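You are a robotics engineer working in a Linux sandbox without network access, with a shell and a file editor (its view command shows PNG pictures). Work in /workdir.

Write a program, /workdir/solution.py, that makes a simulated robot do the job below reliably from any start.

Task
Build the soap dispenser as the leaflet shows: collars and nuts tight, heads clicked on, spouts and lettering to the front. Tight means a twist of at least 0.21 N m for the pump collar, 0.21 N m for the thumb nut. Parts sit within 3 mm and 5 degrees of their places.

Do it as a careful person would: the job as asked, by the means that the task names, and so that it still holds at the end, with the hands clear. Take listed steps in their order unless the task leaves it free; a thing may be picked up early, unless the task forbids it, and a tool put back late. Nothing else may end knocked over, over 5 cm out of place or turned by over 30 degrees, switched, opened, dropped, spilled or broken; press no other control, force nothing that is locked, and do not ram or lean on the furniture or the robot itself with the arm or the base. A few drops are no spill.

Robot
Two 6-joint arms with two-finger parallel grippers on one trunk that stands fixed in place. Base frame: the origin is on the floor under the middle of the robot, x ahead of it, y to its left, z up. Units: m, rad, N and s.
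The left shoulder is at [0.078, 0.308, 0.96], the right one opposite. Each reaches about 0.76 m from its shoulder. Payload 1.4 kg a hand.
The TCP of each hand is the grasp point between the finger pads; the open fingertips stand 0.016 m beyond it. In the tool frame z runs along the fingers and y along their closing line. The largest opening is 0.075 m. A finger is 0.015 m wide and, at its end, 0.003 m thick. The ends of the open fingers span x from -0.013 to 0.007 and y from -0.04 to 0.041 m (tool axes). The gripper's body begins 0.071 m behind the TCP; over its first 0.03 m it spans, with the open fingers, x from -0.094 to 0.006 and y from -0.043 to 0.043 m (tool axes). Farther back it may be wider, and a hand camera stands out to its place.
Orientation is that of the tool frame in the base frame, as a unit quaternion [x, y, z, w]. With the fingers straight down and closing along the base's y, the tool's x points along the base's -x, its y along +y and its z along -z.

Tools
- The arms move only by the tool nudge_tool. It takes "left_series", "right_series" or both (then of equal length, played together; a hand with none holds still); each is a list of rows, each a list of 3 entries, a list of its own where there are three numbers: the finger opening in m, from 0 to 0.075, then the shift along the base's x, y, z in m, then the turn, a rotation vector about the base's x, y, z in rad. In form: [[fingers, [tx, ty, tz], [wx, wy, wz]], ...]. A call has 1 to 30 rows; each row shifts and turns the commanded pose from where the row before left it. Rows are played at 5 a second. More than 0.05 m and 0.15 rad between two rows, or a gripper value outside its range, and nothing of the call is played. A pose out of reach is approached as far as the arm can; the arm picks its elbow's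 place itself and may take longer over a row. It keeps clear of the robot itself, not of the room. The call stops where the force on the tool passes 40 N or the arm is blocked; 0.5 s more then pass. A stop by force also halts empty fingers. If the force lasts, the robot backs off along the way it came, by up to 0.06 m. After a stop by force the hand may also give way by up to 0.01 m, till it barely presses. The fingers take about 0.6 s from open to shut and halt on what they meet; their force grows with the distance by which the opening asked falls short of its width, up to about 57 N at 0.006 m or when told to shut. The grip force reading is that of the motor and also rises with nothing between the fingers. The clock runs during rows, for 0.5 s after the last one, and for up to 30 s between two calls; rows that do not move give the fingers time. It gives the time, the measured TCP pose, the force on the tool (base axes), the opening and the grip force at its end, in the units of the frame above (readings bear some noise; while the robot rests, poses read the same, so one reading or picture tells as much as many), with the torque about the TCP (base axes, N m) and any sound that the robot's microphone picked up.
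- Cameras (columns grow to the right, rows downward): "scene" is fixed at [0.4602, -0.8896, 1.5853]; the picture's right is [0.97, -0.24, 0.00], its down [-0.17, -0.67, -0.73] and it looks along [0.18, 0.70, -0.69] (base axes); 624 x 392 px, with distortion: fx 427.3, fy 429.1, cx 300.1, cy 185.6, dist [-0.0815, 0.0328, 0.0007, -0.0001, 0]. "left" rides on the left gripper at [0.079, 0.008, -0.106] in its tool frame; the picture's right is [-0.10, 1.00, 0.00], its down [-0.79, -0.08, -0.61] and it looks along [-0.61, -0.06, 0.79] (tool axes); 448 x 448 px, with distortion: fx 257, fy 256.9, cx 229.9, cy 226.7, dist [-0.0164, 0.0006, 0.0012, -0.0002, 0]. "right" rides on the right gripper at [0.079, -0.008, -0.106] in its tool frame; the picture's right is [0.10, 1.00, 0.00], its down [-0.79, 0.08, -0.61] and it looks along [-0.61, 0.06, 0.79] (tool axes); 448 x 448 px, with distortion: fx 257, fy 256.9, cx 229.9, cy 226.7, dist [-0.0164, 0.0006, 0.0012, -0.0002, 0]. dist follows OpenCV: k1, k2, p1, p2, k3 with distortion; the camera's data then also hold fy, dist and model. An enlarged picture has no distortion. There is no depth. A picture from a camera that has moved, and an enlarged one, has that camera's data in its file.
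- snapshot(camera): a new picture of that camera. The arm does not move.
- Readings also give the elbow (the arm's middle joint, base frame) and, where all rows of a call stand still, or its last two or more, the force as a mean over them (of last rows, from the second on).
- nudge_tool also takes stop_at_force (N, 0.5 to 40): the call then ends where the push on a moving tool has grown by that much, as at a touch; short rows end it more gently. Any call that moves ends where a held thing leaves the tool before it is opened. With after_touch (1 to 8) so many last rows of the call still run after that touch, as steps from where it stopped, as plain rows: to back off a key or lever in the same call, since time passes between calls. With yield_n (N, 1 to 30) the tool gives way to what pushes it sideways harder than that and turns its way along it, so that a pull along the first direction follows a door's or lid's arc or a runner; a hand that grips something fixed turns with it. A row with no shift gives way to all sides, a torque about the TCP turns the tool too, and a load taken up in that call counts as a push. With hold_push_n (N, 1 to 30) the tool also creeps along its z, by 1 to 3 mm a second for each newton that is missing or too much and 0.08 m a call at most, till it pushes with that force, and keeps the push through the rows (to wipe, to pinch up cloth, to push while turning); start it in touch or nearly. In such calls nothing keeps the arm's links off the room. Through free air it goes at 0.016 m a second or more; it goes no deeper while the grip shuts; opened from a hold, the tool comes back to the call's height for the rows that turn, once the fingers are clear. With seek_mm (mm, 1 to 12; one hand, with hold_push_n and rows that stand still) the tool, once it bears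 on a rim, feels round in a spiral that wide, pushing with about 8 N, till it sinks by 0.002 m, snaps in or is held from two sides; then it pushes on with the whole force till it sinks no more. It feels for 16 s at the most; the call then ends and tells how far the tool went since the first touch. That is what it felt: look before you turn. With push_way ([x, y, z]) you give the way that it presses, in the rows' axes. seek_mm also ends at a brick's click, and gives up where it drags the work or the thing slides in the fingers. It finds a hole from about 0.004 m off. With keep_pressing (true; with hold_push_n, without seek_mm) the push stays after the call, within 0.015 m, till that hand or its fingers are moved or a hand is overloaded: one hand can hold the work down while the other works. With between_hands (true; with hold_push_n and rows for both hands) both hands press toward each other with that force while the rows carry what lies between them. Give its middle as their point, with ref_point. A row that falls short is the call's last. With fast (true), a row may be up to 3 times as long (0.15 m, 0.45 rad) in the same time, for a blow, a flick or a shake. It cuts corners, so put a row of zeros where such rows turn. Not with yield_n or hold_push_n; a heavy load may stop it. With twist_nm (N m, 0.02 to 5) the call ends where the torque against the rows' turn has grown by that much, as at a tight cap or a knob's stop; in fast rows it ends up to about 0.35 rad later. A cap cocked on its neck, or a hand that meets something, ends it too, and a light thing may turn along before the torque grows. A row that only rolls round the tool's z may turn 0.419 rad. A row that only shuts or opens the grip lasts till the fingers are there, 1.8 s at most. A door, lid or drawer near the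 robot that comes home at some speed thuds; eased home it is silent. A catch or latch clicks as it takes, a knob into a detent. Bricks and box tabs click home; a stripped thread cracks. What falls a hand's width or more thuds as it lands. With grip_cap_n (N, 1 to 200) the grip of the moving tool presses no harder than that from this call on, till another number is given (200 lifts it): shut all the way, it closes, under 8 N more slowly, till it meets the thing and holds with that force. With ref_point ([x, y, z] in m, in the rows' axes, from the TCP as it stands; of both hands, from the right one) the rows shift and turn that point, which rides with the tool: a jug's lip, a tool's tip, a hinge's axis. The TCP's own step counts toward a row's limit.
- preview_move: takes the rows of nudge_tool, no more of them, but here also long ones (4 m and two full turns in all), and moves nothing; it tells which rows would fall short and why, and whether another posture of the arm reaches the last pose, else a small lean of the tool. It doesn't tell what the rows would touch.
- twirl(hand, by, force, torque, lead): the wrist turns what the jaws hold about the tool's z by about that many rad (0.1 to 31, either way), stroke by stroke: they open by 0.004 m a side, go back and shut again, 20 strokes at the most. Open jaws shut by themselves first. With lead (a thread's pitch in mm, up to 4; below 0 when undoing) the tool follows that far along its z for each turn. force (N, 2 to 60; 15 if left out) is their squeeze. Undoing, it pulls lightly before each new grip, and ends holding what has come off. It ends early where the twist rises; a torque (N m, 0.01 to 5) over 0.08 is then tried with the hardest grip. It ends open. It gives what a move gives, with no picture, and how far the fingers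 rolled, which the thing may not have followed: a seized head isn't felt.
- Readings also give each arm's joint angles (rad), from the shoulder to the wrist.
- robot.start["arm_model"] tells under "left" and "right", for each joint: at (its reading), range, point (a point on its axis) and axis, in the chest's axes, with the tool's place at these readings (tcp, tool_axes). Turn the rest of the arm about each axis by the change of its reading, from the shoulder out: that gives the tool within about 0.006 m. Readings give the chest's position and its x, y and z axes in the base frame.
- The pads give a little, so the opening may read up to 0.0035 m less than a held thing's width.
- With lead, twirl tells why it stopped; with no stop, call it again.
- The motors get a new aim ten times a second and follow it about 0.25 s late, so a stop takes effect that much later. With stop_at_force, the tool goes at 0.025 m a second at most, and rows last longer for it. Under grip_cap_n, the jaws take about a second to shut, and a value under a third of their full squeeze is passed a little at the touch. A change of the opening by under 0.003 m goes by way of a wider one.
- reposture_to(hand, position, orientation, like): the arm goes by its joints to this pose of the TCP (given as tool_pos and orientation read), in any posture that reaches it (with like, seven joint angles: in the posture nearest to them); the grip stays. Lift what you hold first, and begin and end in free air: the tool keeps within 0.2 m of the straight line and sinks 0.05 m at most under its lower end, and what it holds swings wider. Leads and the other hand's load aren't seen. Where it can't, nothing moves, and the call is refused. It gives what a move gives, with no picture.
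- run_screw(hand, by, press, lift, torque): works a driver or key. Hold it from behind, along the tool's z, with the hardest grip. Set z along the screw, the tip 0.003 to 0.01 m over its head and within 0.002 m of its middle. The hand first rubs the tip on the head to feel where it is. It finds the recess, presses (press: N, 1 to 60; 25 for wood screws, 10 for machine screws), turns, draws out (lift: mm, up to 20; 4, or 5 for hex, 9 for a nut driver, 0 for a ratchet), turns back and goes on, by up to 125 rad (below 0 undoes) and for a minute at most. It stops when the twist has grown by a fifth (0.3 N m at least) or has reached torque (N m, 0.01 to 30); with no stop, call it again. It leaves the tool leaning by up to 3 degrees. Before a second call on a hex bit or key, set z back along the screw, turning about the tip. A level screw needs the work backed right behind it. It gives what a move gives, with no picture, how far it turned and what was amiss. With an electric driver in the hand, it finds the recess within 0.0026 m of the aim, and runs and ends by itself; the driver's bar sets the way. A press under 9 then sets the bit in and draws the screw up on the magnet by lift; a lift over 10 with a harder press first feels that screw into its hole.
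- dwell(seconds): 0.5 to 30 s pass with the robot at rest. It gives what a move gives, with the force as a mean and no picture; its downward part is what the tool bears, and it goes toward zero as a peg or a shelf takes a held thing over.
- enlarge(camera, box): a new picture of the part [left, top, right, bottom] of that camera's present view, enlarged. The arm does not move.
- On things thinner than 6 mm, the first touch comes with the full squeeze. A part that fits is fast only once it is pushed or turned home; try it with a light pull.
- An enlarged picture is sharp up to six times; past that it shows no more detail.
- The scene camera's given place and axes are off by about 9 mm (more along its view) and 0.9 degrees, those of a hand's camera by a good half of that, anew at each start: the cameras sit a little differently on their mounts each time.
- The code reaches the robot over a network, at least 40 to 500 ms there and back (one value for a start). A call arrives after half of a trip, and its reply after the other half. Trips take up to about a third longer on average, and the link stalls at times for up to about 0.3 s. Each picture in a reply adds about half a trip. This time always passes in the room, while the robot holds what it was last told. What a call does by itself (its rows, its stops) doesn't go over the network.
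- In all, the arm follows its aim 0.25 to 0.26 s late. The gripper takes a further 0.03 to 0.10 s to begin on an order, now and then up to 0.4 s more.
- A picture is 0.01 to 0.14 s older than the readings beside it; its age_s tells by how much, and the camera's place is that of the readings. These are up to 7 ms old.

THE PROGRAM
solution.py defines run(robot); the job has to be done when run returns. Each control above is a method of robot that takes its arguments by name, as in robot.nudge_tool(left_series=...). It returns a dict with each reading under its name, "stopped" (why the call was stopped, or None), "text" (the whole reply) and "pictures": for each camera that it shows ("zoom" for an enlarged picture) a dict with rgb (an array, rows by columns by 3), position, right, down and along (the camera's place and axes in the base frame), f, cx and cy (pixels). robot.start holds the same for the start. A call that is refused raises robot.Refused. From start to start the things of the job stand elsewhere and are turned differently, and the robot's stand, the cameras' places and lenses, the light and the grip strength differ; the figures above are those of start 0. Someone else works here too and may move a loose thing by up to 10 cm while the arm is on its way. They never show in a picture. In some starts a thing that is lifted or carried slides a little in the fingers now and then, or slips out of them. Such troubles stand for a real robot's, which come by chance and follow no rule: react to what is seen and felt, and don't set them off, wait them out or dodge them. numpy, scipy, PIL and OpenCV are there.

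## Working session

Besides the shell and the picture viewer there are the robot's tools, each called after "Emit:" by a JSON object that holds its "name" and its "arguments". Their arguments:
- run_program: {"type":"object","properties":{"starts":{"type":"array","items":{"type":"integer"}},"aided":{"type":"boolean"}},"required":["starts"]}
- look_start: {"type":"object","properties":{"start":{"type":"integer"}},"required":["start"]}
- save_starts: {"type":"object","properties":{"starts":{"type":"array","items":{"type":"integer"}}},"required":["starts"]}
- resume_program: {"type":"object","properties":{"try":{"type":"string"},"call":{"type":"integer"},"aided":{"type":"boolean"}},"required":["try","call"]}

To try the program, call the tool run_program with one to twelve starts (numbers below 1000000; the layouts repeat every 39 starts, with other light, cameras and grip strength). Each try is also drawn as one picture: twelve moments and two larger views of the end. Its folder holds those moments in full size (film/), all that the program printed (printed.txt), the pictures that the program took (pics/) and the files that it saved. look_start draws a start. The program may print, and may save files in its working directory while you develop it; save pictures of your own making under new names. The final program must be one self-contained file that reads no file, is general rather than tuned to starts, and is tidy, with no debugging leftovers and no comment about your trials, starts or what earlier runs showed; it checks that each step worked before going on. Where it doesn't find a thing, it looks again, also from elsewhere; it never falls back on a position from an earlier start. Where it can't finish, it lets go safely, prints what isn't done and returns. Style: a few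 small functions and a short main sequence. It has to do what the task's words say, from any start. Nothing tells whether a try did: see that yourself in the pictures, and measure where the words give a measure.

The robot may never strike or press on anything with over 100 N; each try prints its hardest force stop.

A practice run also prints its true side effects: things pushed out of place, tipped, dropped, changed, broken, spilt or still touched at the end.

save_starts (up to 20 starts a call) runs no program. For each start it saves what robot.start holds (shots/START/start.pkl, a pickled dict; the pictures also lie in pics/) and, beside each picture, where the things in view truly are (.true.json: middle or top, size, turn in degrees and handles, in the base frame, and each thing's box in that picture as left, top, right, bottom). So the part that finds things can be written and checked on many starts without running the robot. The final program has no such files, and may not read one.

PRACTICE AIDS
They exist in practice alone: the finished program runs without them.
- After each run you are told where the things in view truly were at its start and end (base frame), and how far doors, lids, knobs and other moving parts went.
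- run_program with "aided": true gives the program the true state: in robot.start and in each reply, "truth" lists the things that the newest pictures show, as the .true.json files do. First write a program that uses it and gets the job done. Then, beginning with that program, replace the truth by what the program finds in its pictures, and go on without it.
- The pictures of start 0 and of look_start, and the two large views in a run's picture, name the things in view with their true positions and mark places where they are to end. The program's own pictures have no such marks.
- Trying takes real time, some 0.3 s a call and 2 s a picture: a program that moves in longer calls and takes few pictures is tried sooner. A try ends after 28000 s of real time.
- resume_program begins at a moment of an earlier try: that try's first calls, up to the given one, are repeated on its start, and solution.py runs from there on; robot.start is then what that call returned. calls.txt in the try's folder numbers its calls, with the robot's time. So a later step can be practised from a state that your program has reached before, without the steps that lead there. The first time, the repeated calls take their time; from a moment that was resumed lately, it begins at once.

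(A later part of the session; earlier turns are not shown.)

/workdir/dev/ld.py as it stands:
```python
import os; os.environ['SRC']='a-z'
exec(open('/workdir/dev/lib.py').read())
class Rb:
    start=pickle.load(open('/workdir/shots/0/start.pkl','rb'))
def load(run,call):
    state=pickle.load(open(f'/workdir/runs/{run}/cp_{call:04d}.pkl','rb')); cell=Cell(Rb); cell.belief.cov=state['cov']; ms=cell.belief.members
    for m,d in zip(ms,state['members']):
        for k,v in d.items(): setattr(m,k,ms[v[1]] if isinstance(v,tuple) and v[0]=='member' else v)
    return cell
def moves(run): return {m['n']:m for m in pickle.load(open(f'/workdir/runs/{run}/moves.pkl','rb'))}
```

```bash
cd /workdir && cat src/j_clear.py src/z_main.py; cat dev/m7.py dev/build.py dev/lg.sh
```

```text
# ---------------------------------------------------------------- bringing the bracket within reach of both hands

TRAIL = .26     # a bracket dragged by one post trails like a cart with wheels this far behind it


def best_spot(cell):
    """Where the bracket is best built on (x, y, yaw): between the mats, near the table's edge, facing the robot."""
    x, y, _ = cell.mats[1].pose()[:3, 3]
    return np.array([max(x - .205, .39), np.clip(-.02, y + .275, y + .31), 0])


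def misplacement(spots, best):
    """Below 1 where the bracket stands well enough."""
    off = spots - best
    off[..., 2] = wrap(off[..., 2])
    return abs(off / [.055, .045, 18 * DEG]).max(-1)


def spot_of(thing):
    return np.r_[thing.pose()[:2, 3], heading(thing.pose())]


def dragged(spots, post, way, length):
    """Where the bracket ends if a post is drawn along a line, at the angle way to the line from the other post."""
    outward = spots[..., 2] + np.sign(post) * np.pi / 2
    left = 2 * np.arctan(np.tan(way / 2) * np.exp(-length / TRAIL))
    place = (spots[..., 0] + 1j * spots[..., 1] + abs(post) * np.exp(1j * outward)
             + np.exp(1j * (outward + way)) * (length - abs(post) * np.exp(-1j * left)))
    return np.stack([place.real, place.imag, spots[..., 2] + way - left], -1)


def floor_plan(cell):
    """A function that tells how much room the bracket has at spots."""
    grid = np.moveaxis(np.mgrid[.1:.9:.004, -.5:.5:.004, :1], 0, -1)[:, :, 0] + UP * (TABLE + .004)
    room = np.min([thing.shape.distance(apply(inv(thing.pose()), grid))
                   for thing in cell.known(cell.bracket) if not thing.parent], 0)
    local = apply(inv(cell.mats[1].pose()), grid)
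    room = np.min([room, cell.room.distance(local + .1 * UP), local[..., X] + .31], 0)
    rim = np.add.outer([-.043, .031], 1j * np.linspace(-.137, .137, 8)).ravel()

    def room_at(spots):
        points = spots[..., :1] + 1j * spots[..., 1:2] + rim * np.exp(1j * spots[..., 2:])
        cells = (np.stack([points.real, points.imag], -1) - grid[0, 0, :2]) / .004 + .5
        rows, columns = np.moveaxis(np.clip(cells.astype(int), 0, np.array(room.shape) - 1), -1, 0)
        return room[rows, columns].min(-1)
    return room_at


def plan_drags(cell, first_drags):
    """Of the first drags (post, way, length) that a hand can make, the one that starts the shortest series."""
    room_at, best, spots, firsts, costs = floor_plan(cell), best_spot(cell), spot_of(cell.bracket)[None], None, np.zeros(1)
    drags = np.array(np.meshgrid(np.array(POSTS) * MM, np.arange(-120, 121, 15) * DEG, np.arange(.02, .17, .02), indexing='ij'))
    margin = min(room_at(spots)[0] - .004, .008)
    for _ in range(9):
        ends = dragged(spots[:, None, None, None], *drags)
        post = ends[..., :2] + drags[0, ..., None] * np.stack([-np.sin(ends[..., 2]), np.cos(ends[..., 2])], -1)
        reach = np.min([np.linalg.norm(post - arm.base[:2], axis=-1) for arm in cell.arms], 0)
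        room = np.minimum.accumulate(room_at(ends), -1)
        free = (room > margin) & (np.maximum.accumulate(reach, -1) < .68)
        parents, *which = np.nonzero(free if firsts is not None else free & first_drags(drags, ends[0], free[0]))
        if not len(parents):
            break
        spots, made = ends[(parents, *which)], drags[(slice(None), *which)].T
        firsts = made if firsts is None else firsts[parents]
        costs = costs[parents] + np.maximum(.025 - room[(parents, *which)], 0) * 15 + abs(made[:, 1]) ** 4 / 100
        off = misplacement(spots, best)
        if off.min() < .6:
            return firsts[np.where(off < .6, costs + off, np.inf).argmin()]
        order = np.argsort(costs + abs(wrap(spots[:, 2])) / .6 + np.linalg.norm(spots[:, :2] - best[:2], axis=1) / .12)
        kept = order[np.sort(np.unique((spots[order] // [.015, .015, .1]) @ [1, 1e3, 1e6], return_index=True)[1])[:250]]
        spots, firsts, costs = spots[kept], firsts[kept], costs[kept]
    raise Trouble('there is no room to turn the bracket round')


def post_shift(bracket, post, way, length):
    return length * (bracket.pose() @ turn(Z, np.sign(post) * np.pi / 2 + way))[:3, X]


def drag_costs(cell, drags):
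    """The cost of each drag (rows) with each arm and grip (columns)."""
    bracket = cell.bracket
    tools, start = np.array([grip.tool for grip in bracket.shape.grips]), bracket.pose()
    poses = np.array([start] + [shift(post_shift(bracket, *drag)) @ start for drag in drags])
    costs = grip_costs(cell, bracket, bracket.shape.grips, poses, 0)
    costs = costs[0] + costs[1:]
    for row, drag, (x, y, yaw) in zip(costs, drags, dragged(spot_of(bracket), *drags.T)):
        end = inv(shift(x, y, TABLE) @ turn(Z, yaw)) @ shift(post_shift(bracket, *drag)) @ start
        fits = (tools[:, Y, 3] * drag[0] > 0) & (clearance(hand_balls(.024), end @ tools, [(bracket.shape, np.eye(4))]) > 0)
        row[~np.tile(fits, 2)] = np.inf
    return costs


def drag(cell, post, way, length):
    bracket = cell.bracket
    side, index = divmod(drag_costs(cell, np.array([[post, way, length]])).argmin(), len(bracket.shape.grips))
    arm, grip = cell.arms[side], bracket.shape.grips[index]
    reach_around(cell, arm, bracket, grip)
    arm.grip(0, 20)
    start, step, pull = arm.pose(), post_shift(bracket, post, way, length), 3 + 3 * abs(np.cos(way))
    drawn = lambda: unit(step) @ (arm.pose() - start)[:3, 3]
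    try:
        for _ in range(4):
            arm.slide(shift(step) @ start, pace=.25, lead=arm.pushing(pull * unit(step)))
            if length - drawn() < .008:
                break
            pull = min(pull + (length - drawn()) / .008, 11)
    finally:
        x, y, yaw = dragged(spot_of(bracket), post, way, drawn())
        bracket.put(None, shift(x, y, TABLE) @ turn(Z, yaw), doubt(5, .5, .2, 7), apply(arm.pose(), PINCH))
    let_go(cell, arm, grip.width + .012, .1)
    view_from(cell, arm, centre(bracket), .33, 0, 20)
    see(cell, arm, bracket, doubt(2, .2, .1, 1))


def park(cell, thing, region=lambda places: True):
    """Puts a thing out of the way, upright if it can stand; a refill goes beside the left mat."""
    aside = lambda places: (apply(inv(cell.mats[1].pose()), places)[:, Y] > .55) | (thing not in cell.refills)
    places = free_places(cell, thing, lambda places: region(places) & aside(places))
    if not len(places):
        raise Trouble(f'there is no room to put the {thing.name} aside')
    set_down(cell, *bring(cell, thing, places[places[:, Z, Z] > places[:, Z, Z].max() - .1], .02))


def clear_way(cell, thing, goals, rise):
    """Puts aside the loose things that keep the hands from a part or from its goal poses."""
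    ends = np.array([centre(thing), goals[0, :3, 3]])
    away = lambda places: np.linalg.norm(places[..., None, :2] - ends[:, :2], axis=-1).min(-1)

    def cost(ignored):
        onward = grip_costs(cell, thing, thing.shape.grips, goals, rise, ignored).min(0)
        return (first_grips(cell, thing, ignored)[1] + np.minimum(onward, 12)).min()

    for _ in range(3):
        near = [other for other in cell.known(thing, cell.bracket, *cell.mats) if not other.parent and away(centre(other)) < .2]
        if not near or (now := cost([])) < 6 or now <= cost(near) + 5:
            return
        blame = lambda other: (cost([each for each in near if each is not other]), -away(centre(other)))
        park(cell, max(near, key=blame), lambda places: away(places) > .17)


def make_room(cell):
    """Clears the refills from around the bracket and drags it to where both hands can work on it."""
    bracket, placed = cell.bracket, lambda: misplacement(spot_of(cell.bracket), best_spot(cell)) < 1
    for refill in sorted(cell.refills, key=lambda refill: -centre(refill)[Y]):
        near = bracket.shape.distance(apply(inv(bracket.pose()), centre(refill))) < .13
        x, y, _ = apply(inv(cell.mats[1].pose()), centre(refill))
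        if not refill.parent and x < .06 and y < .49 and (near or not placed()):
            clear_way(cell, refill, refill.pose()[None], .02)
            park(cell, refill)

    def first_drags(drags, ends, free):
        free = free.copy()
        free[free] = drag_costs(cell, drags[:, free].T).min(1) < 25
        return free

    for _ in range(14):
        if placed():
            return
        drag(cell, *plan_drags(cell, first_drags))
    raise Trouble('the bracket does not come round')


# ---------------------------------------------------------------- the job

def install(cell, thing):
    seat = cell.seats[thing]
    if not seat.holds(thing):
        goals, rise = seat.pose() @ thing.shape.turns, seat.clear + .018
        if thing.parent not in cell.arms:
            clear_way(cell, thing, goals, rise)
        arm, goal = bring(cell, thing, goals, rise)
        thing.local = thing.local @ inv(goal) @ seat.pose()
        push_home(cell, enter(cell, arm, seat, snap_on if thing in cell.heads else slip_in), seat)
    if not seat.holds(thing):
        raise Trouble(f'the {thing.name} is not in its seat')
    if seat.lead:
        screw_down(cell, thing, seat)


def withdraw(cell, arm):
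    """Takes a hand out of whatever it was doing; it keeps only a part that it carries."""
    arm.settle()
    if not arm.held:
        arm.grip(max(arm.opening, arm.width + .012))
    for _ in range(6):
        step = shift(.03 * UP) @ arm.pose() if arm.held else backed_off(arm.pose(), .03)
        if clearance(laden_balls(arm), arm.pose()[None], bodies_of(cell.known(arm.held))) > .02 or arm.slack(step) < 0:
            break
        arm.slide(step)
    arm.settle()


def check_bracket(cell):
    """Measures the bracket from afar, as it may have been pushed; tells whether it is seen."""
    cell.bracket.loosen(doubt(8, .2, .1, 5))
    return any(view_from(cell, arm, centre(cell.bracket), .36, 0, 20) and cell.look(arm, cell.bracket, margin=.04, least=.24)[0]
               for arm in sorted(cell.arms, key=lambda arm: arm.held is not None))


def lose(cell, thing):
    cell.missing[thing] = np.minimum(centre(thing), [np.inf, np.inf, TABLE + .07])
    thing.forget()
    if thing is cell.bracket and any(refill.parent is thing for refill in cell.refills):
        thing.shape.core = thing.shape.core[abs(thing.shape.core[:, Y]) > .097]


def find_again(cell, thing):
    place = cell.missing[thing]
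    arms = sorted(cell.arms, key=lambda arm: (arm.held is not None, np.linalg.norm(place - arm.base)))
    if not any(search_near(cell, arm, thing, place, .12) for arm in arms):
        comb(cell, [thing], table_lookouts(cell, place), on_table(cell))
    del cell.missing[thing]


def recover(cell, trouble, wanted):
    """Frees the hands after a step went wrong, and finds again what has slipped from them or was moved."""
    if isinstance(trouble, Lost) and trouble.thing is not cell.bracket and trouble.thing.parent not in cell.arms:
        lose(cell, trouble.thing)
    for arm in cell.arms:
        withdraw(cell, arm)
        if arm.held and arm.width < EMPTY:
            lose(cell, arm.held)
            arm.held = None
    if cell.bracket.placed() and not check_bracket(cell):
        lose(cell, cell.bracket)
    for thing in sorted(cell.missing, key=lambda thing: thing is not cell.bracket):
        find_again(cell, thing)
    for arm in cell.arms:
        if arm.held and arm.held not in wanted:
            park(cell, arm.held)
    if wanted and cell.bar.parent is not cell.bracket and misplacement(spot_of(cell.bracket), best_spot(cell)) > 1.3:
        make_room(cell)


def persist(cell, step, *things):
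    """Does a step, and after trouble recovers and goes on with it from where things then are."""
    trouble = None
    for _ in range(7):
        try:
            if trouble:
                recover(cell, trouble, things)
            return step(cell, *things)
        except Trouble as problem:
            trouble = problem
    raise trouble


def clear_hands(cell):
    for arm in cell.arms:
        with contextlib.suppress(Trouble):
            withdraw(cell, arm)
            if arm.held and arm.width > EMPTY:
                park(cell, arm.held)
        with contextlib.suppress(Trouble):
            go(cell, arm, home(arm))


def run(robot):
    cell = Cell(robot)
    parts = list(cell.seats)
    try:
        persist(cell, survey)
        persist(cell, make_room)
        while parts:
            persist(cell, install, parts[0])
            del parts[0]
    except Trouble as trouble:
        print(f'Stopped, as {trouble}. Not done:', ', '.join(part.name for part in parts))
    clear_hands(cell)
for n in ('recover','withdraw','park','make_room','check_bracket','lose','find_again'): traced(n)
_slid=has_slid
def has_slid(cell,view,arm):
    r=_slid(cell,view,arm)
    if r: say('SLID',arm.held.name)
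    return r
_settle=Arm.settle
def settle(s):
    n=DEV['n']; a=s.pose(); _settle(s); say('settle',s.name,DEV.get('tool'),fmt6(gap(a,s.pose())))
Arm.settle=settle
_recover=recover
def recover(*a):
    try: return _recover(*a)
    except Trouble as e: say('FAILED recover :',e); print('c%d recover: %s'%(DEV['n'],e)); raise
_drag=drag
def drag(cell,*a):
    want=dragged(spot_of(cell.bracket),*a); say('DRAG',np.array(a)*[1e3,1/DEG,1e3]); _drag(cell,*a); say('DRAGGED',spot_of(cell.bracket)*[1e3,1e3,1/DEG],'wanted',want*[1e3,1e3,1/DEG])
_persist=persist
def persist(cell,step,*things):
    tag=things[0].name if things else step.__name__.replace('g','make_room') if step.__name__=='g' else step.__name__
    if tag in DEV['done']: return
    def logged(*a):
        try: return step(*a)
        except Trouble as e: say('FAILED',tag,':',e); print('c%d %s: %s'%(DEV['n'],tag,str(e)[:90])); raise
        except Exception as e: say('FAILED',tag,traceback.format_exc()); print('c%d %s: EXC %r'%(DEV['n'],tag,e)); raise Trouble(repr(e))
    _persist(cell,logged,*things); DEV['done'].append(tag); checkpoint(cell,tag,done=list(DEV['done']))
def dev_main(cell,state):
    global Cell
    DEV['done']=list(state['extra'].get('done',['survey'])) if state else []
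    if state: cell.mats[0].shape=left_mat_shape()
    Cell=lambda robot:cell; real_run(None)
import sys,glob,zlib,base64
# build.py main.py [checkpoint]  -> dev solution ;  build.py final
src=''.join(open(f).read() for f in sorted(glob.glob('/workdir/src/[a-z]_*.py')))
if sys.argv[1]!='final':
    st=base64.b85encode(zlib.compress(open(sys.argv[2],'rb').read())).decode() if len(sys.argv)>2 else ''
    src+=open('/workdir/dev/wrap.py').read()+open('/workdir/dev/tr2.py').read()+open(sys.argv[1]).read()+'\nSTATE = %r\n'%st
compile(src,'solution.py','exec'); open('/workdir/solution.py','w').write(src); print(src.count('\n'),'lines')
#!/bin/bash
# lg.sh run from to [grep -v pattern]
awk -v a=$2 -v b=$3 '{c=substr($2,2)+0; if($2 ~ /^c[0-9]+$/){keep=(c>=a&&c<=b)} if(keep){$1="";print}}' /workdir/runs/$1/log.txt | sed -E 's/ tilt [0-9.]+//; s/ [0-9.]+s$//; s/ +/ /g; s/^ //' | grep -v "stops so far" | grep -vE "${4:-^$}" | cut -c1-${5:-160}
```

```bash
cd /workdir && cat dev/wrap.py dev/tr2.py; ls runs/025_start52 | head -20; cat dev/show.py; cat dev/way_t.py
```

```text
# ================================================================ development wrapper
import pickle, time, os, traceback, zlib, base64, io
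np.set_printoptions(precision=1, suppress=True, linewidth=220)
DEV = dict(t=0., n=0, pic=0, fits=[], truth={}, log=[], t0=time.time())
def say(*a):
    DEV['log'].append('%6.1f c%d ' % (DEV['t'], DEV['n']) + ' '.join(str(x) for x in a))
    with open('log.txt', 'a') as f: f.write(DEV['log'][-1] + '\n')
class Spy:
    def __init__(s, robot): s.r, s.start, s.Refused = robot, robot.start, robot.Refused
    def __getattr__(s, name):
        def call(**k):
            r = getattr(s.r, name)(**k); DEV['n'] += 1; DEV['t'] = r.get('time', DEV['t']); DEV['last'] = r; DEV['tool'] = name
            if r.get('pictures'): DEV['pic'] = DEV['n']; DEV['picture'] = r['pictures'].get('zoom'); DEV['now'] = r.get('truth', [])
            if r.get('stopped'): say('STOPPED', r['stopped'])
            for line in r['text'].split('\n'):
                if line.split(':')[0].split('_')[0] not in ('time', 'left', 'right', 'chest position', 'chest axes') and name != 'enlarge' and line.strip() and 'joints allow' not in line and 'stops so far' not in line: say('   >', line[:260])
            return r
        return call
def fmt(T): return '(%.1f %.1f %.1f | %.1f %.1f %.1f)' % (*T[:3, 3] * 1e3, *log6(T)[3:] / DEG)
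def fmt6(d): return '(%.2f %.2f %.2f | %.2f %.2f %.2f)' % (*d[:3] * 1e3, *d[3:] / DEG)
def overlay(view, shape, T, good=True):
    if not hasattr(view, 'dbg'): view.dbg = np.clip(255 * (view.smooth[..., ::-1] / 255) ** .75, 0, 255).astype(np.uint8); view.no = DEV['pic']
    o = Outline(view, shape, T, 3)
    if len(o.points):
        for u, w in zip(o.project(T)[0], o.match(T, 1.2)[1]):
            x, y = np.round(u).astype(int); view.dbg[y, x] = ((0, 255, 0) if w > .15 else (255, 0, 255)) if good else (0, 0, 255)
    cv2.imwrite('v%04d.jpg' % view.no, view.dbg[::-1, ::-1], [cv2.IMWRITE_JPEG_QUALITY, 88, cv2.IMWRITE_JPEG_SAMPLING_FACTOR, cv2.IMWRITE_JPEG_SAMPLING_FACTOR_444] if hasattr(cv2, 'IMWRITE_JPEG_SAMPLING_FACTOR') else [])
_best_fit = best_fit
def best_fit(view, shape, expected, cov, count=3):
    DEV['fit'] = f = _best_fit(view, shape, expected, cov, count); DEV['exp'] = expected, cov; return f
def tell(f): return 'none' if f is None else 'sc %.2f tint %.2f n %d sur %.1f' % (f.score, f.tint, f.count, f.surprise)
def truth_miss(thing):
    c = centre(thing); key = thing.name.split()[-1 if thing.name[-1].isalpha() else 0]
    ts = [t for t in DEV.get('now', []) if key in t['name']]
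    if not ts: return ''
    t = min(ts, key=lambda t: np.linalg.norm(c - t['centre'])); return 'truth %s tilt %s' % ((c - t['centre']) * 1e3, t['tilt'])
_measure = Cell.measure
def measure(s, view, arm, thing, *a):
    DEV['fit'] = None; t = time.process_time(); good = _measure(s, view, arm, thing, *a); f = DEV['fit']; e, cov = DEV['exp']
    overlay(view, thing.shape, f.pose if f and f.score else e, good)
    DEV['fits'].append(dict(pic=view.no, name=thing.name, exp=e, cov=cov, pose=f and f.pose, good=good, screens=[(DEV['names'].get(id(a)), b, c) for a, b, c in view.screens[:-4] + [view.screens[-2], view.screens[-1]]], widths=[s.other(arm).width, arm.width]))
    say(' fit', arm.name[0], thing.name, 'OK' if good else 'BAD', tell(f), 'moved', fmt6(log6(inv(e) @ s.belief.expect(arm.camera, thing)[0])), truth_miss(thing), '%.1fs' % (time.process_time() - t))
    return good
Cell.measure = measure
_discover = Cell.discover
def discover(s, view, arm, thing, *a, **k):
    t = time.process_time(); f = _discover(s, view, arm, thing, *a, **k)
    if f: s.hang_screens(view, arm, thing); overlay(view, thing.shape, f.pose)
    say(' discover', arm.name[0], thing.name, tell(f), fmt(arm.camera.pose() @ f.pose) if f else '', truth_miss(thing) if f else '', '%.1fs' % (time.process_time() - t)); return f
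Cell.discover = discover
_fingers = Cell.measure_fingers
def measure_fingers(s, arm):
    good = _fingers(s, arm); say(' fingers', arm.name, good, tell(DEV['fit']), fmt6(gap(arm.mount, arm.camera.local))); return good
Cell.measure_fingers = measure_fingers
_send = Arm.send
def send(s, *a, **k):
    r = _send(s, *a, **k); DEV.setdefault('moves', []).append(dict(n=DEV['n'], arm=s.name, q=s.q, lag=solve_joints(s.base, s.command) - s.q, sag=s.sag, way=s.way, width=s.width, squeeze=s.squeeze, force=r[s.name + '_force'], torque=r[s.name + '_ft_torque'], held=s.held and s.held.name)); return r
Arm.send = send
def checkpoint(cell, tag, **extra):
    state = dict(cov=cell.belief.cov, members=[], extra=extra, call=DEV['n'], tag=tag)
    ms = cell.belief.members
    for m in ms:
        state['members'].append({k: (('member', ms.index(v)) if isinstance(v, (Thing, Arm)) else v) for k, v in vars(m).items() if k not in ('robot', 'belief', 'shape', 'lens', 'slot') and type(v).__name__ not in ('Seat', 'Grip')})
    state['lens'] = [{k: (None if k == 'rgb' else v) for k, v in a.lens.items()} for a in cell.arms]
    pickle.dump(state, open('cp_%04d.pkl' % DEV['n'], 'wb')); say('CHECKPOINT', tag)
def restore(robot, blob):
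    state = pickle.loads(zlib.decompress(base64.b85decode(blob))); robot.start = dict(robot.start, pictures={n: dict(l, rgb=np.ones((448, 448, 3))) for n, l in zip(('left', 'right'), state['lens'])})
    cell = Cell(robot); cell.belief.cov = state['cov']; ms = cell.belief.members; DEV['n'] = state['call']
    for m, d in zip(ms, state['members']):
        for k, v in d.items(): setattr(m, k, ms[v[1]] if isinstance(v, tuple) and v[0] == 'member' else v)
    return cell, state
def traced(name, show=lambda *a, **k: ''):
    f = globals()[name]
    def g(*a, **k):
        say(name, *[x.name for x in a if hasattr(x, 'name')], show(*a, **k))
        try: return f(*a, **k)
        except Trouble as e:
            if not hasattr(e, 'told'): e.told = 1; say('TROUBLE in', name, e)
            raise
    globals()[name] = g
real_run = run
def run(robot):
    robot = Spy(robot); cell = None
    try:
        cell, state = restore(robot, STATE) if STATE else (Cell(robot), None)
        DEV['names'] = {id(m.shape): m.name for m in cell.belief.members if getattr(m, 'shape', None)}
        dev_main(cell, state)
    except Exception:
        say(traceback.format_exc()); print(traceback.format_exc()[-300:])
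    finally:
        pickle.dump(DEV['fits'], open('fits.pkl', 'wb'))
        pickle.dump(DEV.get('moves'), open('moves.pkl', 'wb'))
        if cell: checkpoint(cell, 'end')
        print('t %.0f calls %d real %.0f' % (DEV['t'], DEV['n'], time.time() - DEV['t0']))
for n in('calibrate','take_stock','comb','pick','set_down','enter','push_home','post_observer','let_go','start_thread','screw_down','click_on','drag','clear_gap'):
    if n in globals(): traced(n)
def truth_of(thing):
    key=thing.name.split()[-1 if thing.name[-1].isalpha() else 0]; c=centre(thing)
    ts=[t for t in DEV.get('now',[]) if key in t['name']]
    if not ts: return ''
    t=min(ts,key=lambda t:np.linalg.norm(c-t['centre'])); return 'true %s yaw %d tilt %d'%(np.array(t['centre'])*1e3,t['yaw'],t['tilt'])
def ft(arm): return 'F %s T %s'%(DEV['last'].get(arm.name+'_force'),DEV['last'].get(arm.name+'_ft_torque'))
_plan=plan_move
def plan_move(cell,thing,goals,rise,*x,**k):
    t=time.process_time(); a,g,e,f=r=_plan(cell,thing,goals,rise,*x,**k); T=thing.pose()@g.tool; E=e@g.tool
    d=lambda T:'yaw %.0f pitch %.0f slack %.2f'%(heading(T@turn(Z,np.pi/2))/DEG-90,pitch_of(T)/DEG,a.slack(T))
    say('plan',thing.name,a.name,'w%.0f'%(g.width*1e3),'z%.0f'%(apply(g.tool,PINCH)[2]*1e3),d(T),'->',d(E),'final' if f else fmt(e),'%.1fs'%(time.process_time()-t)); return r
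_trim=Arm.trim
def trim(s,target,tip,allowed,above=0,**k):
    n=DEV['n']; m0=s.miss(target,tip,above)[0]; ok=_trim(s,target,tip,allowed,above,**k); say('  trim',DEV['n']-n,fmt6(m0),'' if ok else '-> '+fmt6(s.miss(target,tip,above)[0])); return ok
Arm.trim=trim
_sink=Arm.sink
def sink(s,d,f,*x,**k):
    n=DEV['n']; a=s.pose()@shift(PINCH); ok=_sink(s,d,f,*x,**k); say('  sink %.1f'%(d*1e3),f,ok,DEV['n']-n,'moved',fmt6(gap(a,s.pose()@shift(PINCH))),ft(s)); return ok
Arm.sink=sink
_grip=Arm.grip
def grip(s,*a,**k):
    _grip(s,*a,**k); say('  grip %.1f -> %.1f %.0fN'%(s.opening*1e3,s.width*1e3,s.squeeze))
Arm.grip=grip
_watch=watch_seat
def watch_seat(cell,arm,thing,seat,*x,**k):
    ok=_watch(cell,arm,thing,seat,*x,**k); c=cell.belief.expect(seat.parent,thing)[1]; say('  SEAT',thing.name,thing in ok and len(ok)>1,fmt(inv(seat.pose())@thing.pose()),'sd',np.sqrt(np.diag(c))[:3]*1e3,truth_of(thing)); return ok
_stroke=stroke
def stroke(arm,tools,drop,*a):
    _stroke(arm,tools,drop,*a); say('  stroke',arm.name,len(tools),'miss',fmt6(gap(arm.pose()@shift(PINCH),shift(-drop*UP)@tools[-1]@shift(PINCH))),ft(arm))
_tighten=tighten
def tighten(arm,thing,f):
    n=DEV['n']; a=arm.pose()@shift(PINCH); ok=_tighten(arm,thing,f); say('  TIGHTEN',ok,f,DEV['n']-n,fmt6(gap(a,arm.pose()@shift(PINCH))),ft(arm))
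    if ok and DEV.get('strip'): DEV['strip'](arm,thing)
    return ok
calls.txt
cp_0067.pkl
cp_0111.pkl
cp_0164.pkl
cp_0210.pkl
cp_0258.pkl
cp_0313.pkl
cp_0898.pkl
film
film.png
fits.pkl
log.txt
moves.pkl
pics
printed.txt
solution.py
v0008.jpg
v0010.jpg
v0012.jpg
v0014.jpg
# show.py cols run call call ... [run call ...] : raw pictures (upright), v<call> for overlays
exec(open('/workdir/dev/lib.py').read())
ims=[]
for a in sys.argv[2:]:
    if '_' in a: run=a; continue
    im=cv2.imread(f'/workdir/runs/{run}/v{int(a[1:]):04d}.jpg') if a[0]=='v' else np.clip(255*(pic(run,int(a))['rgb'][::-1,::-1,::-1]/255)**.75,0,255).astype(np.uint8)
    im=im.copy(); cv2.putText(im,run[4:]+' '+a,(3,12),0,.4,(0,255,255),1); ims.append(im)
sheet(ims,int(sys.argv[1]))
exec(open('/workdir/dev/ld.py').read())
def state(run,cp,n,held=None):
    cell=load(run,cp); cell.mats[0].shape=left_mat_shape(); M=moves(run)
    for k in sorted(M):
        if k<=n: a=getattr(cell,M[k]['arm']); a.q=M[k]['q']; a.width=a.opening=M[k]['width']; a.way=M[k]['way']
    return cell
def names(cell,arm): return ['trunk','room']+[t.name for t in cell.known(arm.held)]+['fore','body','fingers']
def tell(cell,arm,target):
    B=surroundings(cell,arm); N=names(cell,arm)
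    for corners in ways_to(arm,target):
        joints,balls=[arm.joints(),*solve_joints(arm.base,np.array(corners))],laden_balls(arm)
        poses=np.array([joint_frames(arm.base,q)[-1] for a,b in zip(joints,joints[1:]) for q in np.linspace(a,b,int(abs(b-a).max()/.035)+2)])
        R=np.array([clearance(balls,poses,[b]) for b in B])*1e3
        print(len(corners),np.round(rate_way(arm,corners,B),3),[(n,int(r[0]),int(r.min()),int(r[-1])) for n,r in zip(N,R) if r.min()<8])
if __name__=='__main__':
    cell=state('025_start40',451,457); arm=cell.left; th=cell.refills[0]; th.parent,th.local=arm,inv(arm.pose())@th.pose(); arm.held=th; arm.q=moves('025_start40')[458]['q']; seat=cell.seats[th]
    T=min((seat.pose()@shift(0,0,.039)@u@inv(th.local) for u in th.shape.turns),key=lambda T:np.linalg.norm(gap(T,arm.pose())[3:])); tell(cell,arm,T)
    for run,ns in(('025_start58',(425,431,432,433,435)),):
        cell=load(run,404); M=moves(run); wall=cell.mats[1].pose()[1,3]+1.03
        for n in ns:
            F=joint_frames(cell.left.base,M[n]['q']+cell.left.error(M[n]['q'])); print(n,'wall dist J3,J4,J5,tcp',(1e3*(wall-F[[2,3,4,6],1,3])).round())
```

```bash
cd /workdir && grep -n "FAILED" runs/025_start52/log.txt | cut -c1-200; dev/lg.sh 025_start52 690 900 "^c[0-9]+ (trim|send)" 200 | head -150
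```

```text
332: 571.7 c323 FAILED purple refill : the fingers do not get around the purple refill
814:1073.5 c724 FAILED purple refill : the purple refill does not go into its seat
906:1209.4 c826 FAILED purple refill : the left arm was stopped in row 10 (left hand): the force on the tool passed its limit at 42 N (the readings are from after the stop); the commanded pose is now 
933:1227.0 c843 FAILED purple refill : lost sight of the purple refill
950:1252.2 c857 FAILED purple refill : lost sight of the purple refill
967:1275.3 c870 FAILED purple refill : lost sight of the purple refill
984:1299.0 c884 FAILED purple refill : lost sight of the purple refill
c691 fit r bracket OK sc 0.37 tint 1.00 n 520 sur 0.5 moved (0.07 0.24 0.15 | -0.00 -0.02 -0.09) truth [-3.9 8.3 2. ]
c691 fit r green plate OK sc 0.48 tint 1.00 n 81 sur 0.1 moved (0.03 -0.00 -0.00 | -0.00 0.01 0.02) truth [-6.3 7.4 1.2]
c691 fit r purple plate BAD sc 0.13 tint 1.00 n 152 sur 0.8 moved (0.00 0.00 0.00 | 0.00 0.00 0.00) truth [-2.6 7.5 0.5]
c691 fit r orange plate OK sc 0.58 tint 1.00 n 22 sur 0.3 moved (-0.05 -0.09 0.01 | 0.02 -0.00 -0.00) truth [-2.9 7.4 1.3]
c691 fit r orange refill OK sc 0.52 tint 1.00 n 179 sur 0.9 moved (0.02 0.09 -0.03 | -0.04 -0.00 -0.02) truth [-2.4 8. 1.5]
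c691 fit r purple refill BAD sc 0.07 tint 0.96 n 199 sur 14.4 moved (0.00 0.00 0.00 | 0.00 0.00 0.00) truth [-1.4 -2.4 1.1]
c692 fit l bracket OK sc 0.42 tint 1.00 n 453 sur 0.8 moved (0.04 -0.32 -0.09 | -0.06 -0.04 -0.03) truth [-3.9 8.3 1.9]
c692 fit l green plate BAD sc 0.00 tint 0.00 n 0 sur 0.0 moved (0.00 0.00 0.00 | 0.00 0.00 0.00) truth [-6.3 7.3 1.1]
c692 fit l purple plate OK sc 0.23 tint 1.00 n 77 sur 9.1 moved (-0.11 0.25 0.66 | 0.08 0.10 0.07) truth [-2.5 7.6 0.6]
c692 fit l orange plate BAD none moved (0.00 0.00 0.00 | 0.00 0.00 0.00) truth [-2.8 7.6 1.3]
c692 fit l orange refill OK sc 0.44 tint 0.00 n 42 sur 2.1 moved (-0.15 -0.09 -0.27 | 0.04 -0.03 -0.02) truth [-2.5 7.9 1.5]
c692 fit l purple refill OK sc 0.38 tint 0.90 n 201 sur 0.1 moved (-0.02 -0.04 0.00 | -0.03 0.02 -0.01) truth [-2.3 -2.7 1.3]
c692 SEAT purple refill True (-2.5 -1.6 25.4 | 0.7 0.6 0.5) sd [0.3 0.7 0.2] true [465. -46. 843.] yaw -118
c699 fit l bracket OK sc 0.40 tint 1.00 n 448 sur 0.7 moved (0.56 0.01 -0.07 | -0.00 -0.05 -0.05) truth [-3.6 8.3 2. ]
c699 fit l green plate BAD sc 0.35 tint 1.00 n 18 sur 2.4 moved (0.00 0.00 0.00 | 0.00 0.00 0.00) truth [-6. 7.4 1.2]
c699 fit l purple plate OK sc 0.22 tint 1.00 n 80 sur 9.2 moved (-0.17 0.20 0.60 | 0.06 0.11 0.11) truth [-2.2 7.7 0.7]
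c699 fit l orange plate BAD none moved (0.00 0.00 0.00 | 0.00 0.00 0.00) truth [-2.5 7.7 1.4]
c699 fit l orange refill OK sc 0.50 tint 0.00 n 34 sur 2.4 moved (-0.16 -0.07 -0.24 | 0.05 -0.03 -0.06) truth [-2.2 7.9 1.5]
c699 fit l purple refill OK sc 0.38 tint 0.90 n 198 sur 0.1 moved (-0.02 -0.03 0.01 | -0.02 0.01 0.00) truth [-2.9 -2.6 1.3]
c699 SEAT purple refill True (-2.7 -1.7 24.3 | 0.6 0.8 0.8) sd [0.3 0.7 0.3] true [466. -46. 842.] yaw -118
c706 fit l bracket OK sc 0.41 tint 1.00 n 447 sur 0.4 moved (-0.08 -0.28 0.02 | -0.04 -0.02 -0.09) truth [-3.7 8.2 2. ]
c706 fit l green plate BAD sc 0.34 tint 1.00 n 16 sur 1.0 moved (0.00 0.00 0.00 | 0.00 0.00 0.00) truth [-6. 7.4 1.4]
c706 fit l purple plate OK sc 0.21 tint 1.00 n 80 sur 12.5 moved (-0.19 0.24 0.73 | 0.09 0.14 0.12) truth [-2.2 7.7 0.8]
c706 fit l orange plate BAD none moved (0.00 0.00 0.00 | 0.00 0.00 0.00) truth [-2.5 7.7 1.4]
c706 fit l orange refill OK sc 0.48 tint 0.00 n 34 sur 2.3 moved (-0.15 -0.08 -0.25 | 0.05 -0.03 -0.05) truth [-2.2 7.9 1.5]
c706 fit l purple refill OK sc 0.38 tint 0.93 n 197 sur 0.0 moved (-0.00 -0.01 0.00 | -0.01 0.00 -0.00) truth [-2.9 -3.4 1.2]
c706 SEAT purple refill True (-2.7 -2.4 24.1 | 0.6 0.8 0.9) sd [0.3 0.7 0.3] true [466. -46. 842.] yaw -118
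c722 sink 7.4 4 False 10 moved (0.21 0.27 -5.51 | -0.39 0.42 -0.30) F [-5.2, 1.5, 7.0] T [0.13, -0.17, 0.13]
c723 fit r bracket OK sc 0.41 tint 1.00 n 499 sur 0.3 moved (-0.08 0.04 0.04 | -0.03 -0.02 -0.06) truth [-3.7 8.3 2.1]
c723 fit r green plate OK sc 0.47 tint 1.00 n 81 sur 0.2 moved (0.02 -0.04 -0.01 | 0.01 0.02 0.05) truth [-6. 7.5 1.5]
c723 fit r purple plate BAD sc 0.12 tint 1.00 n 152 sur 1.8 moved (0.00 0.00 0.00 | 0.00 0.00 0.00) truth [-2.4 7.6 1.8]
c723 fit r orange plate OK sc 0.58 tint 1.00 n 21 sur 0.2 moved (0.01 -0.09 0.02 | 0.01 -0.00 0.02) truth [-2.8 7.5 1.4]
c723 fit r orange refill OK sc 0.52 tint 1.00 n 179 sur 1.6 moved (0.06 0.13 -0.02 | -0.06 -0.00 -0.02) truth [-2.3 8.1 1.6]
c723 fit r purple refill BAD sc 0.12 tint 0.98 n 190 sur 7.7 moved (0.00 0.00 0.00 | 0.00 0.00 0.00) truth [-2.3 -2.5 -1.9]
c724 fit l bracket OK sc 0.42 tint 1.00 n 448 sur 18.7 moved (0.22 1.97 -2.51 | 0.38 0.14 0.05) truth [-3.2 8.6 2. ]
c724 fit l green plate OK sc 0.40 tint 1.00 n 35 sur 9.2 moved (0.06 0.79 -0.64 | -0.06 -0.06 -0.02) truth [-5.7 8.4 1.2]
c724 fit l purple plate OK sc 0.23 tint 1.00 n 80 sur 0.1 moved (0.00 0.01 -0.03 | -0.01 -0.01 -0.00) truth [-2.2 8.4 1.5]
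c724 fit l orange plate BAD none moved (0.00 0.00 0.00 | 0.00 0.00 0.00) truth [-2.6 8.4 1.2]
c724 fit l orange refill OK sc 0.46 tint 0.00 n 38 sur 1.6 moved (-0.14 -0.09 -0.17 | 0.04 -0.03 -0.03) truth [-2.2 8.6 1.4]
c724 fit l purple refill OK sc 0.39 tint 0.95 n 188 sur 2.7 moved (0.67 1.45 0.08 | 0.66 -0.29 0.05) truth [-3.3 -4.1 1.7]
c724 SEAT purple refill True (-3.7 -4.9 21.9 | 0.6 1.0 0.6) sd [0.5 1.1 0.3] true [466. -47. 839.] yaw -118
c724 TROUBLE in enter the purple refill does not go into its seat
c724 FAILED purple refill : the purple refill does not go into its seat
c724 recover
c724 withdraw left
c725 settle left reposture_to (1.25 -0.48 2.15 | -0.39 -0.11 -0.09)
c729 settle left reposture_to (0.20 0.11 -0.67 | -0.04 0.10 -0.16)
c729 withdraw right
c730 settle right reposture_to (-0.18 0.11 -0.21 | -0.10 0.00 0.01)
c731 grip 61.7 -> 61.6 0N
c732 settle right reposture_to (0.10 -0.10 0.00 | 0.00 -0.00 -0.00)
c732 check_bracket
c735 fit r bracket OK sc 0.44 tint 0.97 n 888 sur 1.0 moved (-0.45 1.17 1.09 | 0.12 -0.24 0.45) truth [-5.5 9.1 2. ]
c735 plan purple refill left w22 z118 yaw -0 pitch 15 slack 0.08 -> yaw -102 pitch 67 slack 0.36 final
c735 enter left
c737 fit l purple refill OK sc 0.42 tint 0.90 n 195 sur 0.4 moved (0.24 0.68 -0.03 | 0.40 -0.14 -0.01) truth [-3.4 -4.5 2.4]
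c737 post_observer left
c739 fit r bracket OK sc 0.37 tint 0.89 n 761 sur 1.4 moved (1.49 0.47 0.61 | 0.05 -0.24 -0.07) truth [-5.3 9.4 1.9]
c739 fit r green plate OK sc 0.44 tint 1.00 n 62 sur 0.3 moved (0.16 -0.00 -0.09 | -0.03 0.02 -0.08) truth [-7.8 8.4 1.2]
c739 fit r purple plate OK sc 0.40 tint 1.00 n 69 sur 0.9 moved (0.13 -0.05 -0.03 | -0.00 0.01 0.03) truth [-5.6 8.5 1.5]
c739 fit r orange plate OK sc 0.60 tint 1.00 n 84 sur 0.4 moved (-0.06 0.06 -0.05 | 0.02 -0.01 -0.04) truth [-3.7 8.6 1.1]
c739 fit r orange refill OK sc 0.47 tint 0.95 n 117 sur 2.2 moved (0.18 0.18 -0.21 | -0.04 0.03 0.06) truth [-3. 9.5 1.3]
c739 fit r purple refill BAD sc 0.05 tint 0.62 n 125 sur 8.4 moved (0.00 0.00 0.00 | 0.00 0.00 0.00) truth [-3.2 -3.4 2.4]
c740 fit l bracket OK sc 0.30 tint 0.63 n 386 sur 5.8 moved (0.09 -1.35 -1.39 | -0.16 -0.23 -0.17) truth [-5.1 8.9 1.6]
c740 fit l green plate BAD none moved (0.00 0.00 0.00 | 0.00 0.00 0.00) truth [-7.6 7.9 0.7]
c740 fit l purple plate OK sc 0.55 tint 1.00 n 13 sur 0.8 moved (-0.16 -0.06 0.24 | -0.04 0.11 0.02) truth [-5.5 7.9 1.2]
c740 fit l orange plate BAD none moved (0.00 0.00 0.00 | 0.00 0.00 0.00) truth [-3.6 8. 0.9]
c740 fit l orange refill BAD sc 0.30 tint 0.00 n 33 sur 0.9 moved (0.00 0.00 0.00 | 0.00 0.00 0.00) truth [-3.2 8.6 1.2]
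c740 fit l purple refill OK sc 0.40 tint 0.88 n 141 sur 0.2 moved (-0.01 0.01 0.03 | 0.05 -0.01 -0.00) truth [-2.8 -4. 3.6]
c740 SEAT purple refill True (-3.6 -0.9 42.0 | 0.3 0.3 0.0) sd [0.4 0.8 0.3] true [463. -43. 857.] yaw -118
c742 fit r bracket OK sc 0.40 tint 0.81 n 509 sur 2.5 moved (-0.25 0.36 0.02 | -0.01 0.07 -0.11) truth [-5. 9.2 1.6]
c742 fit r green plate OK sc 0.48 tint 1.00 n 67 sur 0.3 moved (0.08 0.02 0.00 | 0.01 0.01 0.04) truth [-7.5 8.2 0.8]
c742 fit r purple plate OK sc 0.42 tint 1.00 n 161 sur 6.0 moved (0.23 -0.29 0.10 | 0.02 0.07 0.23) truth [-5.4 8. 1.2]
c742 fit r orange plate OK sc 0.68 tint 1.00 n 40 sur 2.0 moved (-0.27 0.05 -0.08 | 0.01 -0.01 -0.11) truth [-3.5 8.1 1. ]
c742 fit r orange refill OK sc 0.51 tint 1.00 n 144 sur 0.7 moved (0.06 0.07 -0.05 | -0.01 0.03 0.01) truth [-3. 8.8 1.2]
c742 fit r purple refill BAD sc 0.04 tint 0.87 n 214 sur 12.5 moved (0.00 0.00 0.00 | 0.00 0.00 0.00) truth [-0.9 -1.6 2.6]
c743 fit l bracket OK sc 0.43 tint 0.73 n 414 sur 3.7 moved (1.43 0.10 -0.24 | 0.01 -0.13 0.05) truth [-4.3 9. 1.6]
c743 fit l green plate BAD none moved (0.00 0.00 0.00 | 0.00 0.00 0.00) truth [-7. 7.9 0.8]
c743 fit l purple plate OK sc 0.56 tint 1.00 n 20 sur 0.9 moved (0.14 -0.07 -0.22 | -0.02 -0.09 -0.04) truth [-5. 8. 1.2]
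c743 fit l orange plate BAD none moved (0.00 0.00 0.00 | 0.00 0.00 0.00) truth [-3.1 8.1 1. ]
c743 fit l orange refill OK sc 0.43 tint 0.43 n 55 sur 0.2 moved (0.04 -0.01 0.09 | -0.02 -0.00 0.01) truth [-2.7 8.7 1.2]
c743 fit l purple refill OK sc 0.45 tint 0.98 n 229 sur 0.5 moved (0.04 0.14 -0.06 | 0.17 -0.05 0.04) truth [-3.7 -2.4 3.4]
c743 SEAT purple refill True (-4.5 -3.1 40.9 | -1.2 0.6 -0.3) sd [0.3 0.8 0.2] true [464. -45. 856.] yaw -119
c750 fit l bracket OK sc 0.40 tint 1.00 n 417 sur 4.1 moved (-1.22 -1.21 1.15 | -0.22 0.02 -0.19) truth [-4.9 9. 1.6]
c750 fit l green plate BAD none moved (0.00 0.00 0.00 | 0.00 0.00 0.00) truth [-7.5 7.9 0.7]
c750 fit l purple plate OK sc 0.55 tint 1.00 n 25 sur 4.8 moved (0.31 -0.33 -0.56 | -0.05 -0.20 -0.11) truth [-5.8 7.9 1.1]
c750 fit l orange plate BAD none moved (0.00 0.00 0.00 | 0.00 0.00 0.00) truth [-4. 7.9 1. ]
c750 fit l orange refill OK sc 0.47 tint 0.00 n 51 sur 0.1 moved (-0.04 0.01 -0.07 | 0.01 0.01 0.02) truth [-3.7 8.5 1.2]
c750 fit l purple refill OK sc 0.42 tint 0.95 n 233 sur 12.9 moved (0.00 0.49 0.00 | 0.30 -0.03 -0.01) truth [-4.3 -4. 4.2]
c750 SEAT purple refill True (-3.3 -7.3 40.7 | -1.8 1.3 -0.8) sd [0.3 0.9 0.3] true [466. -47. 855.] yaw -119
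c757 fit l bracket OK sc 0.40 tint 1.00 n 418 sur 0.2 moved (-0.02 -0.03 -0.11 | 0.03 -0.00 0.05) truth [-5.2 8.7 1.5]
c757 fit l green plate BAD none moved (0.00 0.00 0.00 | 0.00 0.00 0.00) truth [-7.8 7.7 0.6]
c757 fit l purple plate OK sc 0.55 tint 1.00 n 25 sur 3.1 moved (0.24 -0.22 -0.40 | -0.03 -0.14 -0.08) truth [-6. 7.6 1.1]
c757 fit l orange plate BAD none moved (0.00 0.00 0.00 | 0.00 0.00 0.00) truth [-4.2 7.6 0.9]
c757 fit l orange refill OK sc 0.47 tint 0.00 n 50 sur 0.2 moved (-0.05 0.01 -0.09 | 0.01 0.01 0.04) truth [-3.9 8.2 1.2]
c757 fit l purple refill OK sc 0.43 tint 0.93 n 231 sur 9.4 moved (-0.02 0.29 0.01 | 0.17 -0.01 -0.01) truth [-4.6 -2.9 3.3]
c757 SEAT purple refill True (-3.4 -8.0 40.9 | -1.9 1.3 -1.3) sd [0.3 0.9 0.3] true [466. -49. 856.] yaw -120
c764 fit r bracket OK sc 0.39 tint 1.00 n 510 sur 3.0 moved (0.03 0.95 0.14 | 0.01 0.06 -0.06) truth [-5.5 9.2 1.5]
c764 fit r green plate OK sc 0.47 tint 1.00 n 64 sur 0.4 moved (0.09 -0.02 -0.01 | -0.00 0.01 0.04) truth [-7.9 8.2 0.6]
c764 fit r purple plate OK sc 0.36 tint 1.00 n 162 sur 17.2 moved (0.66 -0.26 0.15 | -0.05 0.15 0.45) truth [-5.5 8.2 1.2]
c764 fit r orange plate OK sc 0.69 tint 1.00 n 66 sur 9.2 moved (-0.67 0.08 -0.17 | 0.08 -0.01 -0.26) truth [-3.8 8.2 1. ]
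c764 fit r orange refill OK sc 0.52 tint 1.00 n 148 sur 1.2 moved (0.12 0.12 -0.17 | 0.01 0.01 -0.01) truth [-3.2 9.1 1.1]
c764 fit r purple refill BAD sc 0.10 tint 0.84 n 179 sur 8.1 moved (0.00 0.00 0.00 | 0.00 0.00 0.00) truth [-2.6 -2.4 2.9]
c765 fit l bracket OK sc 0.42 tint 0.91 n 428 sur 2.4 moved (0.20 -0.65 0.11 | 0.01 -0.11 -0.04) truth [-5. 9. 1.5]
c765 fit l green plate BAD none moved (0.00 0.00 0.00 | 0.00 0.00 0.00) truth [-7.7 7.9 0.6]
c765 fit l purple plate OK sc 0.54 tint 1.00 n 21 sur 0.6 moved (0.09 -0.12 -0.18 | -0.02 -0.06 -0.02) truth [-5.7 7.9 1.1]
c765 fit l orange plate BAD none moved (0.00 0.00 0.00 | 0.00 0.00 0.00) truth [-3.7 8. 1. ]
c765 fit l orange refill OK sc 0.47 tint 0.00 n 52 sur 0.1 moved (0.02 0.00 0.02 | -0.00 0.01 0.02) truth [-3.3 8.7 1.1]
c765 fit l purple refill OK sc 0.43 tint 0.95 n 232 sur 17.2 moved (0.00 0.36 -0.01 | 0.19 -0.01 0.00) truth [-4. -2.5 3.6]
c765 SEAT purple refill True (-3.8 -9.3 41.2 | -2.0 1.6 -1.8) sd [0.3 0.8 0.2] true [466. -50. 856.] yaw -120
c772 fit l bracket OK sc 0.42 tint 0.91 n 422 sur 1.7 moved (0.22 -0.58 -0.16 | 0.05 -0.09 -0.02) truth [-5. 8.5 1.4]
c772 fit l green plate BAD none moved (0.00 0.00 0.00 | 0.00 0.00 0.00) truth [-7.7 7.4 0.6]
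c772 fit l purple plate OK sc 0.57 tint 1.00 n 19 sur 1.2 moved (0.16 -0.11 -0.24 | -0.02 -0.09 -0.05) truth [-5.7 7.4 1.1]
c772 fit l orange plate BAD none moved (0.00 0.00 0.00 | 0.00 0.00 0.00) truth [-3.9 7.4 0.9]
c772 fit l orange refill OK sc 0.46 tint 0.40 n 52 sur 0.1 moved (0.01 0.07 0.03 | -0.01 0.00 0.02) truth [-3.5 8.2 1.1]
c772 fit l purple refill OK sc 0.42 tint 0.93 n 232 sur 12.3 moved (0.00 0.26 0.01 | 0.14 -0.01 -0.01) truth [-4.4 -2.2 3.6]
c772 SEAT purple refill True (-3.8 -9.4 41.2 | -2.0 1.4 -1.8) sd [0.3 0.9 0.3] true [466. -51. 856.] yaw -120
c779 fit l bracket OK sc 0.44 tint 0.91 n 417 sur 1.1 moved (0.21 -0.52 -0.08 | 0.03 -0.05 0.06) truth [-5.1 8. 1.4]
c779 fit l green plate BAD none moved (0.00 0.00 0.00 | 0.00 0.00 0.00) truth [-7.8 6.9 0.5]
c779 fit l purple plate OK sc 0.55 tint 1.00 n 21 sur 0.0 moved (-0.02 0.01 0.03 | -0.00 0.01 0.01) truth [-5.7 7. 1.1]
c779 fit l orange plate BAD none moved (0.00 0.00 0.00 | 0.00 0.00 0.00) truth [-3.7 7. 0.9]
c779 fit l orange refill OK sc 0.47 tint 0.00 n 52 sur 0.2 moved (0.04 0.08 0.07 | -0.01 0.00 0.01) truth [-3.3 7.8 1.1]
c779 fit l purple refill OK sc 0.44 tint 0.98 n 230 sur 9.5 moved (-0.00 0.19 0.01 | 0.10 -0.00 -0.00) truth [-4.2 -2.1 4.3]
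c779 SEAT purple refill True (-4.1 -9.9 41.0 | -2.0 1.7 -2.1) sd [0.3 0.9 0.3] true [466. -52. 855.] yaw -121
c826 STOPPED stopped in row 10 (left hand): the force on the tool passed its limit at 42 N (the readings are from after the stop); the commanded pose is now the measured one
c826 > left hand out of reach, approached as far as the arm can: row 10 (row 10: joint 5, 6 at its end (1 is at the shoulder); short by 0.006 m and 0.14 rad)
c826 > stopped in row 10 (left hand): the force on the tool passed its limit at 42 N (the readings are from after the stop); the commanded pose is now the measured one
c826 TROUBLE in enter the left arm was stopped in row 10 (left hand): the force on the tool passed its limit at 42 N (the readings are from after the stop); the commanded pose is now the measured one
c826 FAILED purple refill : the left arm was stopped in row 10 (left hand): the force on the tool passed its limit at 42 N (the readings are from after the stop); the commanded pose is now the measure
c826 recover
c826 withdraw left
c827 > left hand out of reach, approached as far as the arm can: row 1 (row 1: joint 5 at its end (1 is at the shoulder); short by 0.007 m and 0.14 rad)
c827 settle left nudge_tool (-3.17 1.00 -6.04 | 1.51 4.96 0.06)
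c828 > left hand out of reach, approached as far as the arm can: row 1 (row 1: joint 5 at its end (1 is at the shoulder); short by 0.006 m and 0.14 rad)
c829 > left hand out of reach, approached as far as the arm can: row 1 (row 1: joint 5 at its end (1 is at the shoulder); short by 0.008 m and 0.122 rad)
c830 > left hand out of reach, approached as far as the arm can: row 1 (row 1: joint 5 at its end (1 is at the shoulder); short by 0.022 m and 0.0 rad)
c831 > left hand out of reach, approached as far as the arm can: row 1 (row 1: joint 5 at its end (1 is at the shoulder); short by 0.021 m and 0.0 rad)
c832 > left hand out of reach, approached as far as the arm can: row 1 (row 1: joint 5 at its end (1 is at the shoulder); short by 0.023 m and 0.0 rad)
c833 > left hand out of reach, approached as far as the arm can: row 1 (row 1: joint 5 at its end (1 is at the shoulder); short by 0.005 m and 0.14 rad)
c834 > left hand out of reach, approached as far as the arm can: row 1 (row 1: joint 5 at its end (1 is at the shoulder); short by 0.003 m and 0.14 rad)
c834 settle left nudge_tool (0.00 0.00 0.00 | 0.00 0.00 0.00)
c834 withdraw right
c835 settle right reposture_to (-0.33 -1.37 0.60 | -0.04 -0.26 -0.11)
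c836 grip 73.6 -> 73.7 0N
c837 settle right reposture_to (0.11 -0.19 0.00 | 0.00 -0.00 0.00)
c837 check_bracket
c838 > left hand out of reach, approached as far as the arm can: row 1 (row 1: joint 5 at its end (1 is at the shoulder); short by 0.04 m and 0.035 rad)
c840 fit r bracket OK sc 0.37 tint 0.84 n 791 sur 4.5 moved (4.92 -12.27 1.39 | 0.19 -0.28 0.54) truth [-6.9 9.1 1.5]
c840 plan purple refill left w23 z118 yaw -105 pitch 90 slack -0.07 -> yaw -102 pitch 69 slack 0.35 final
c840 enter left
```

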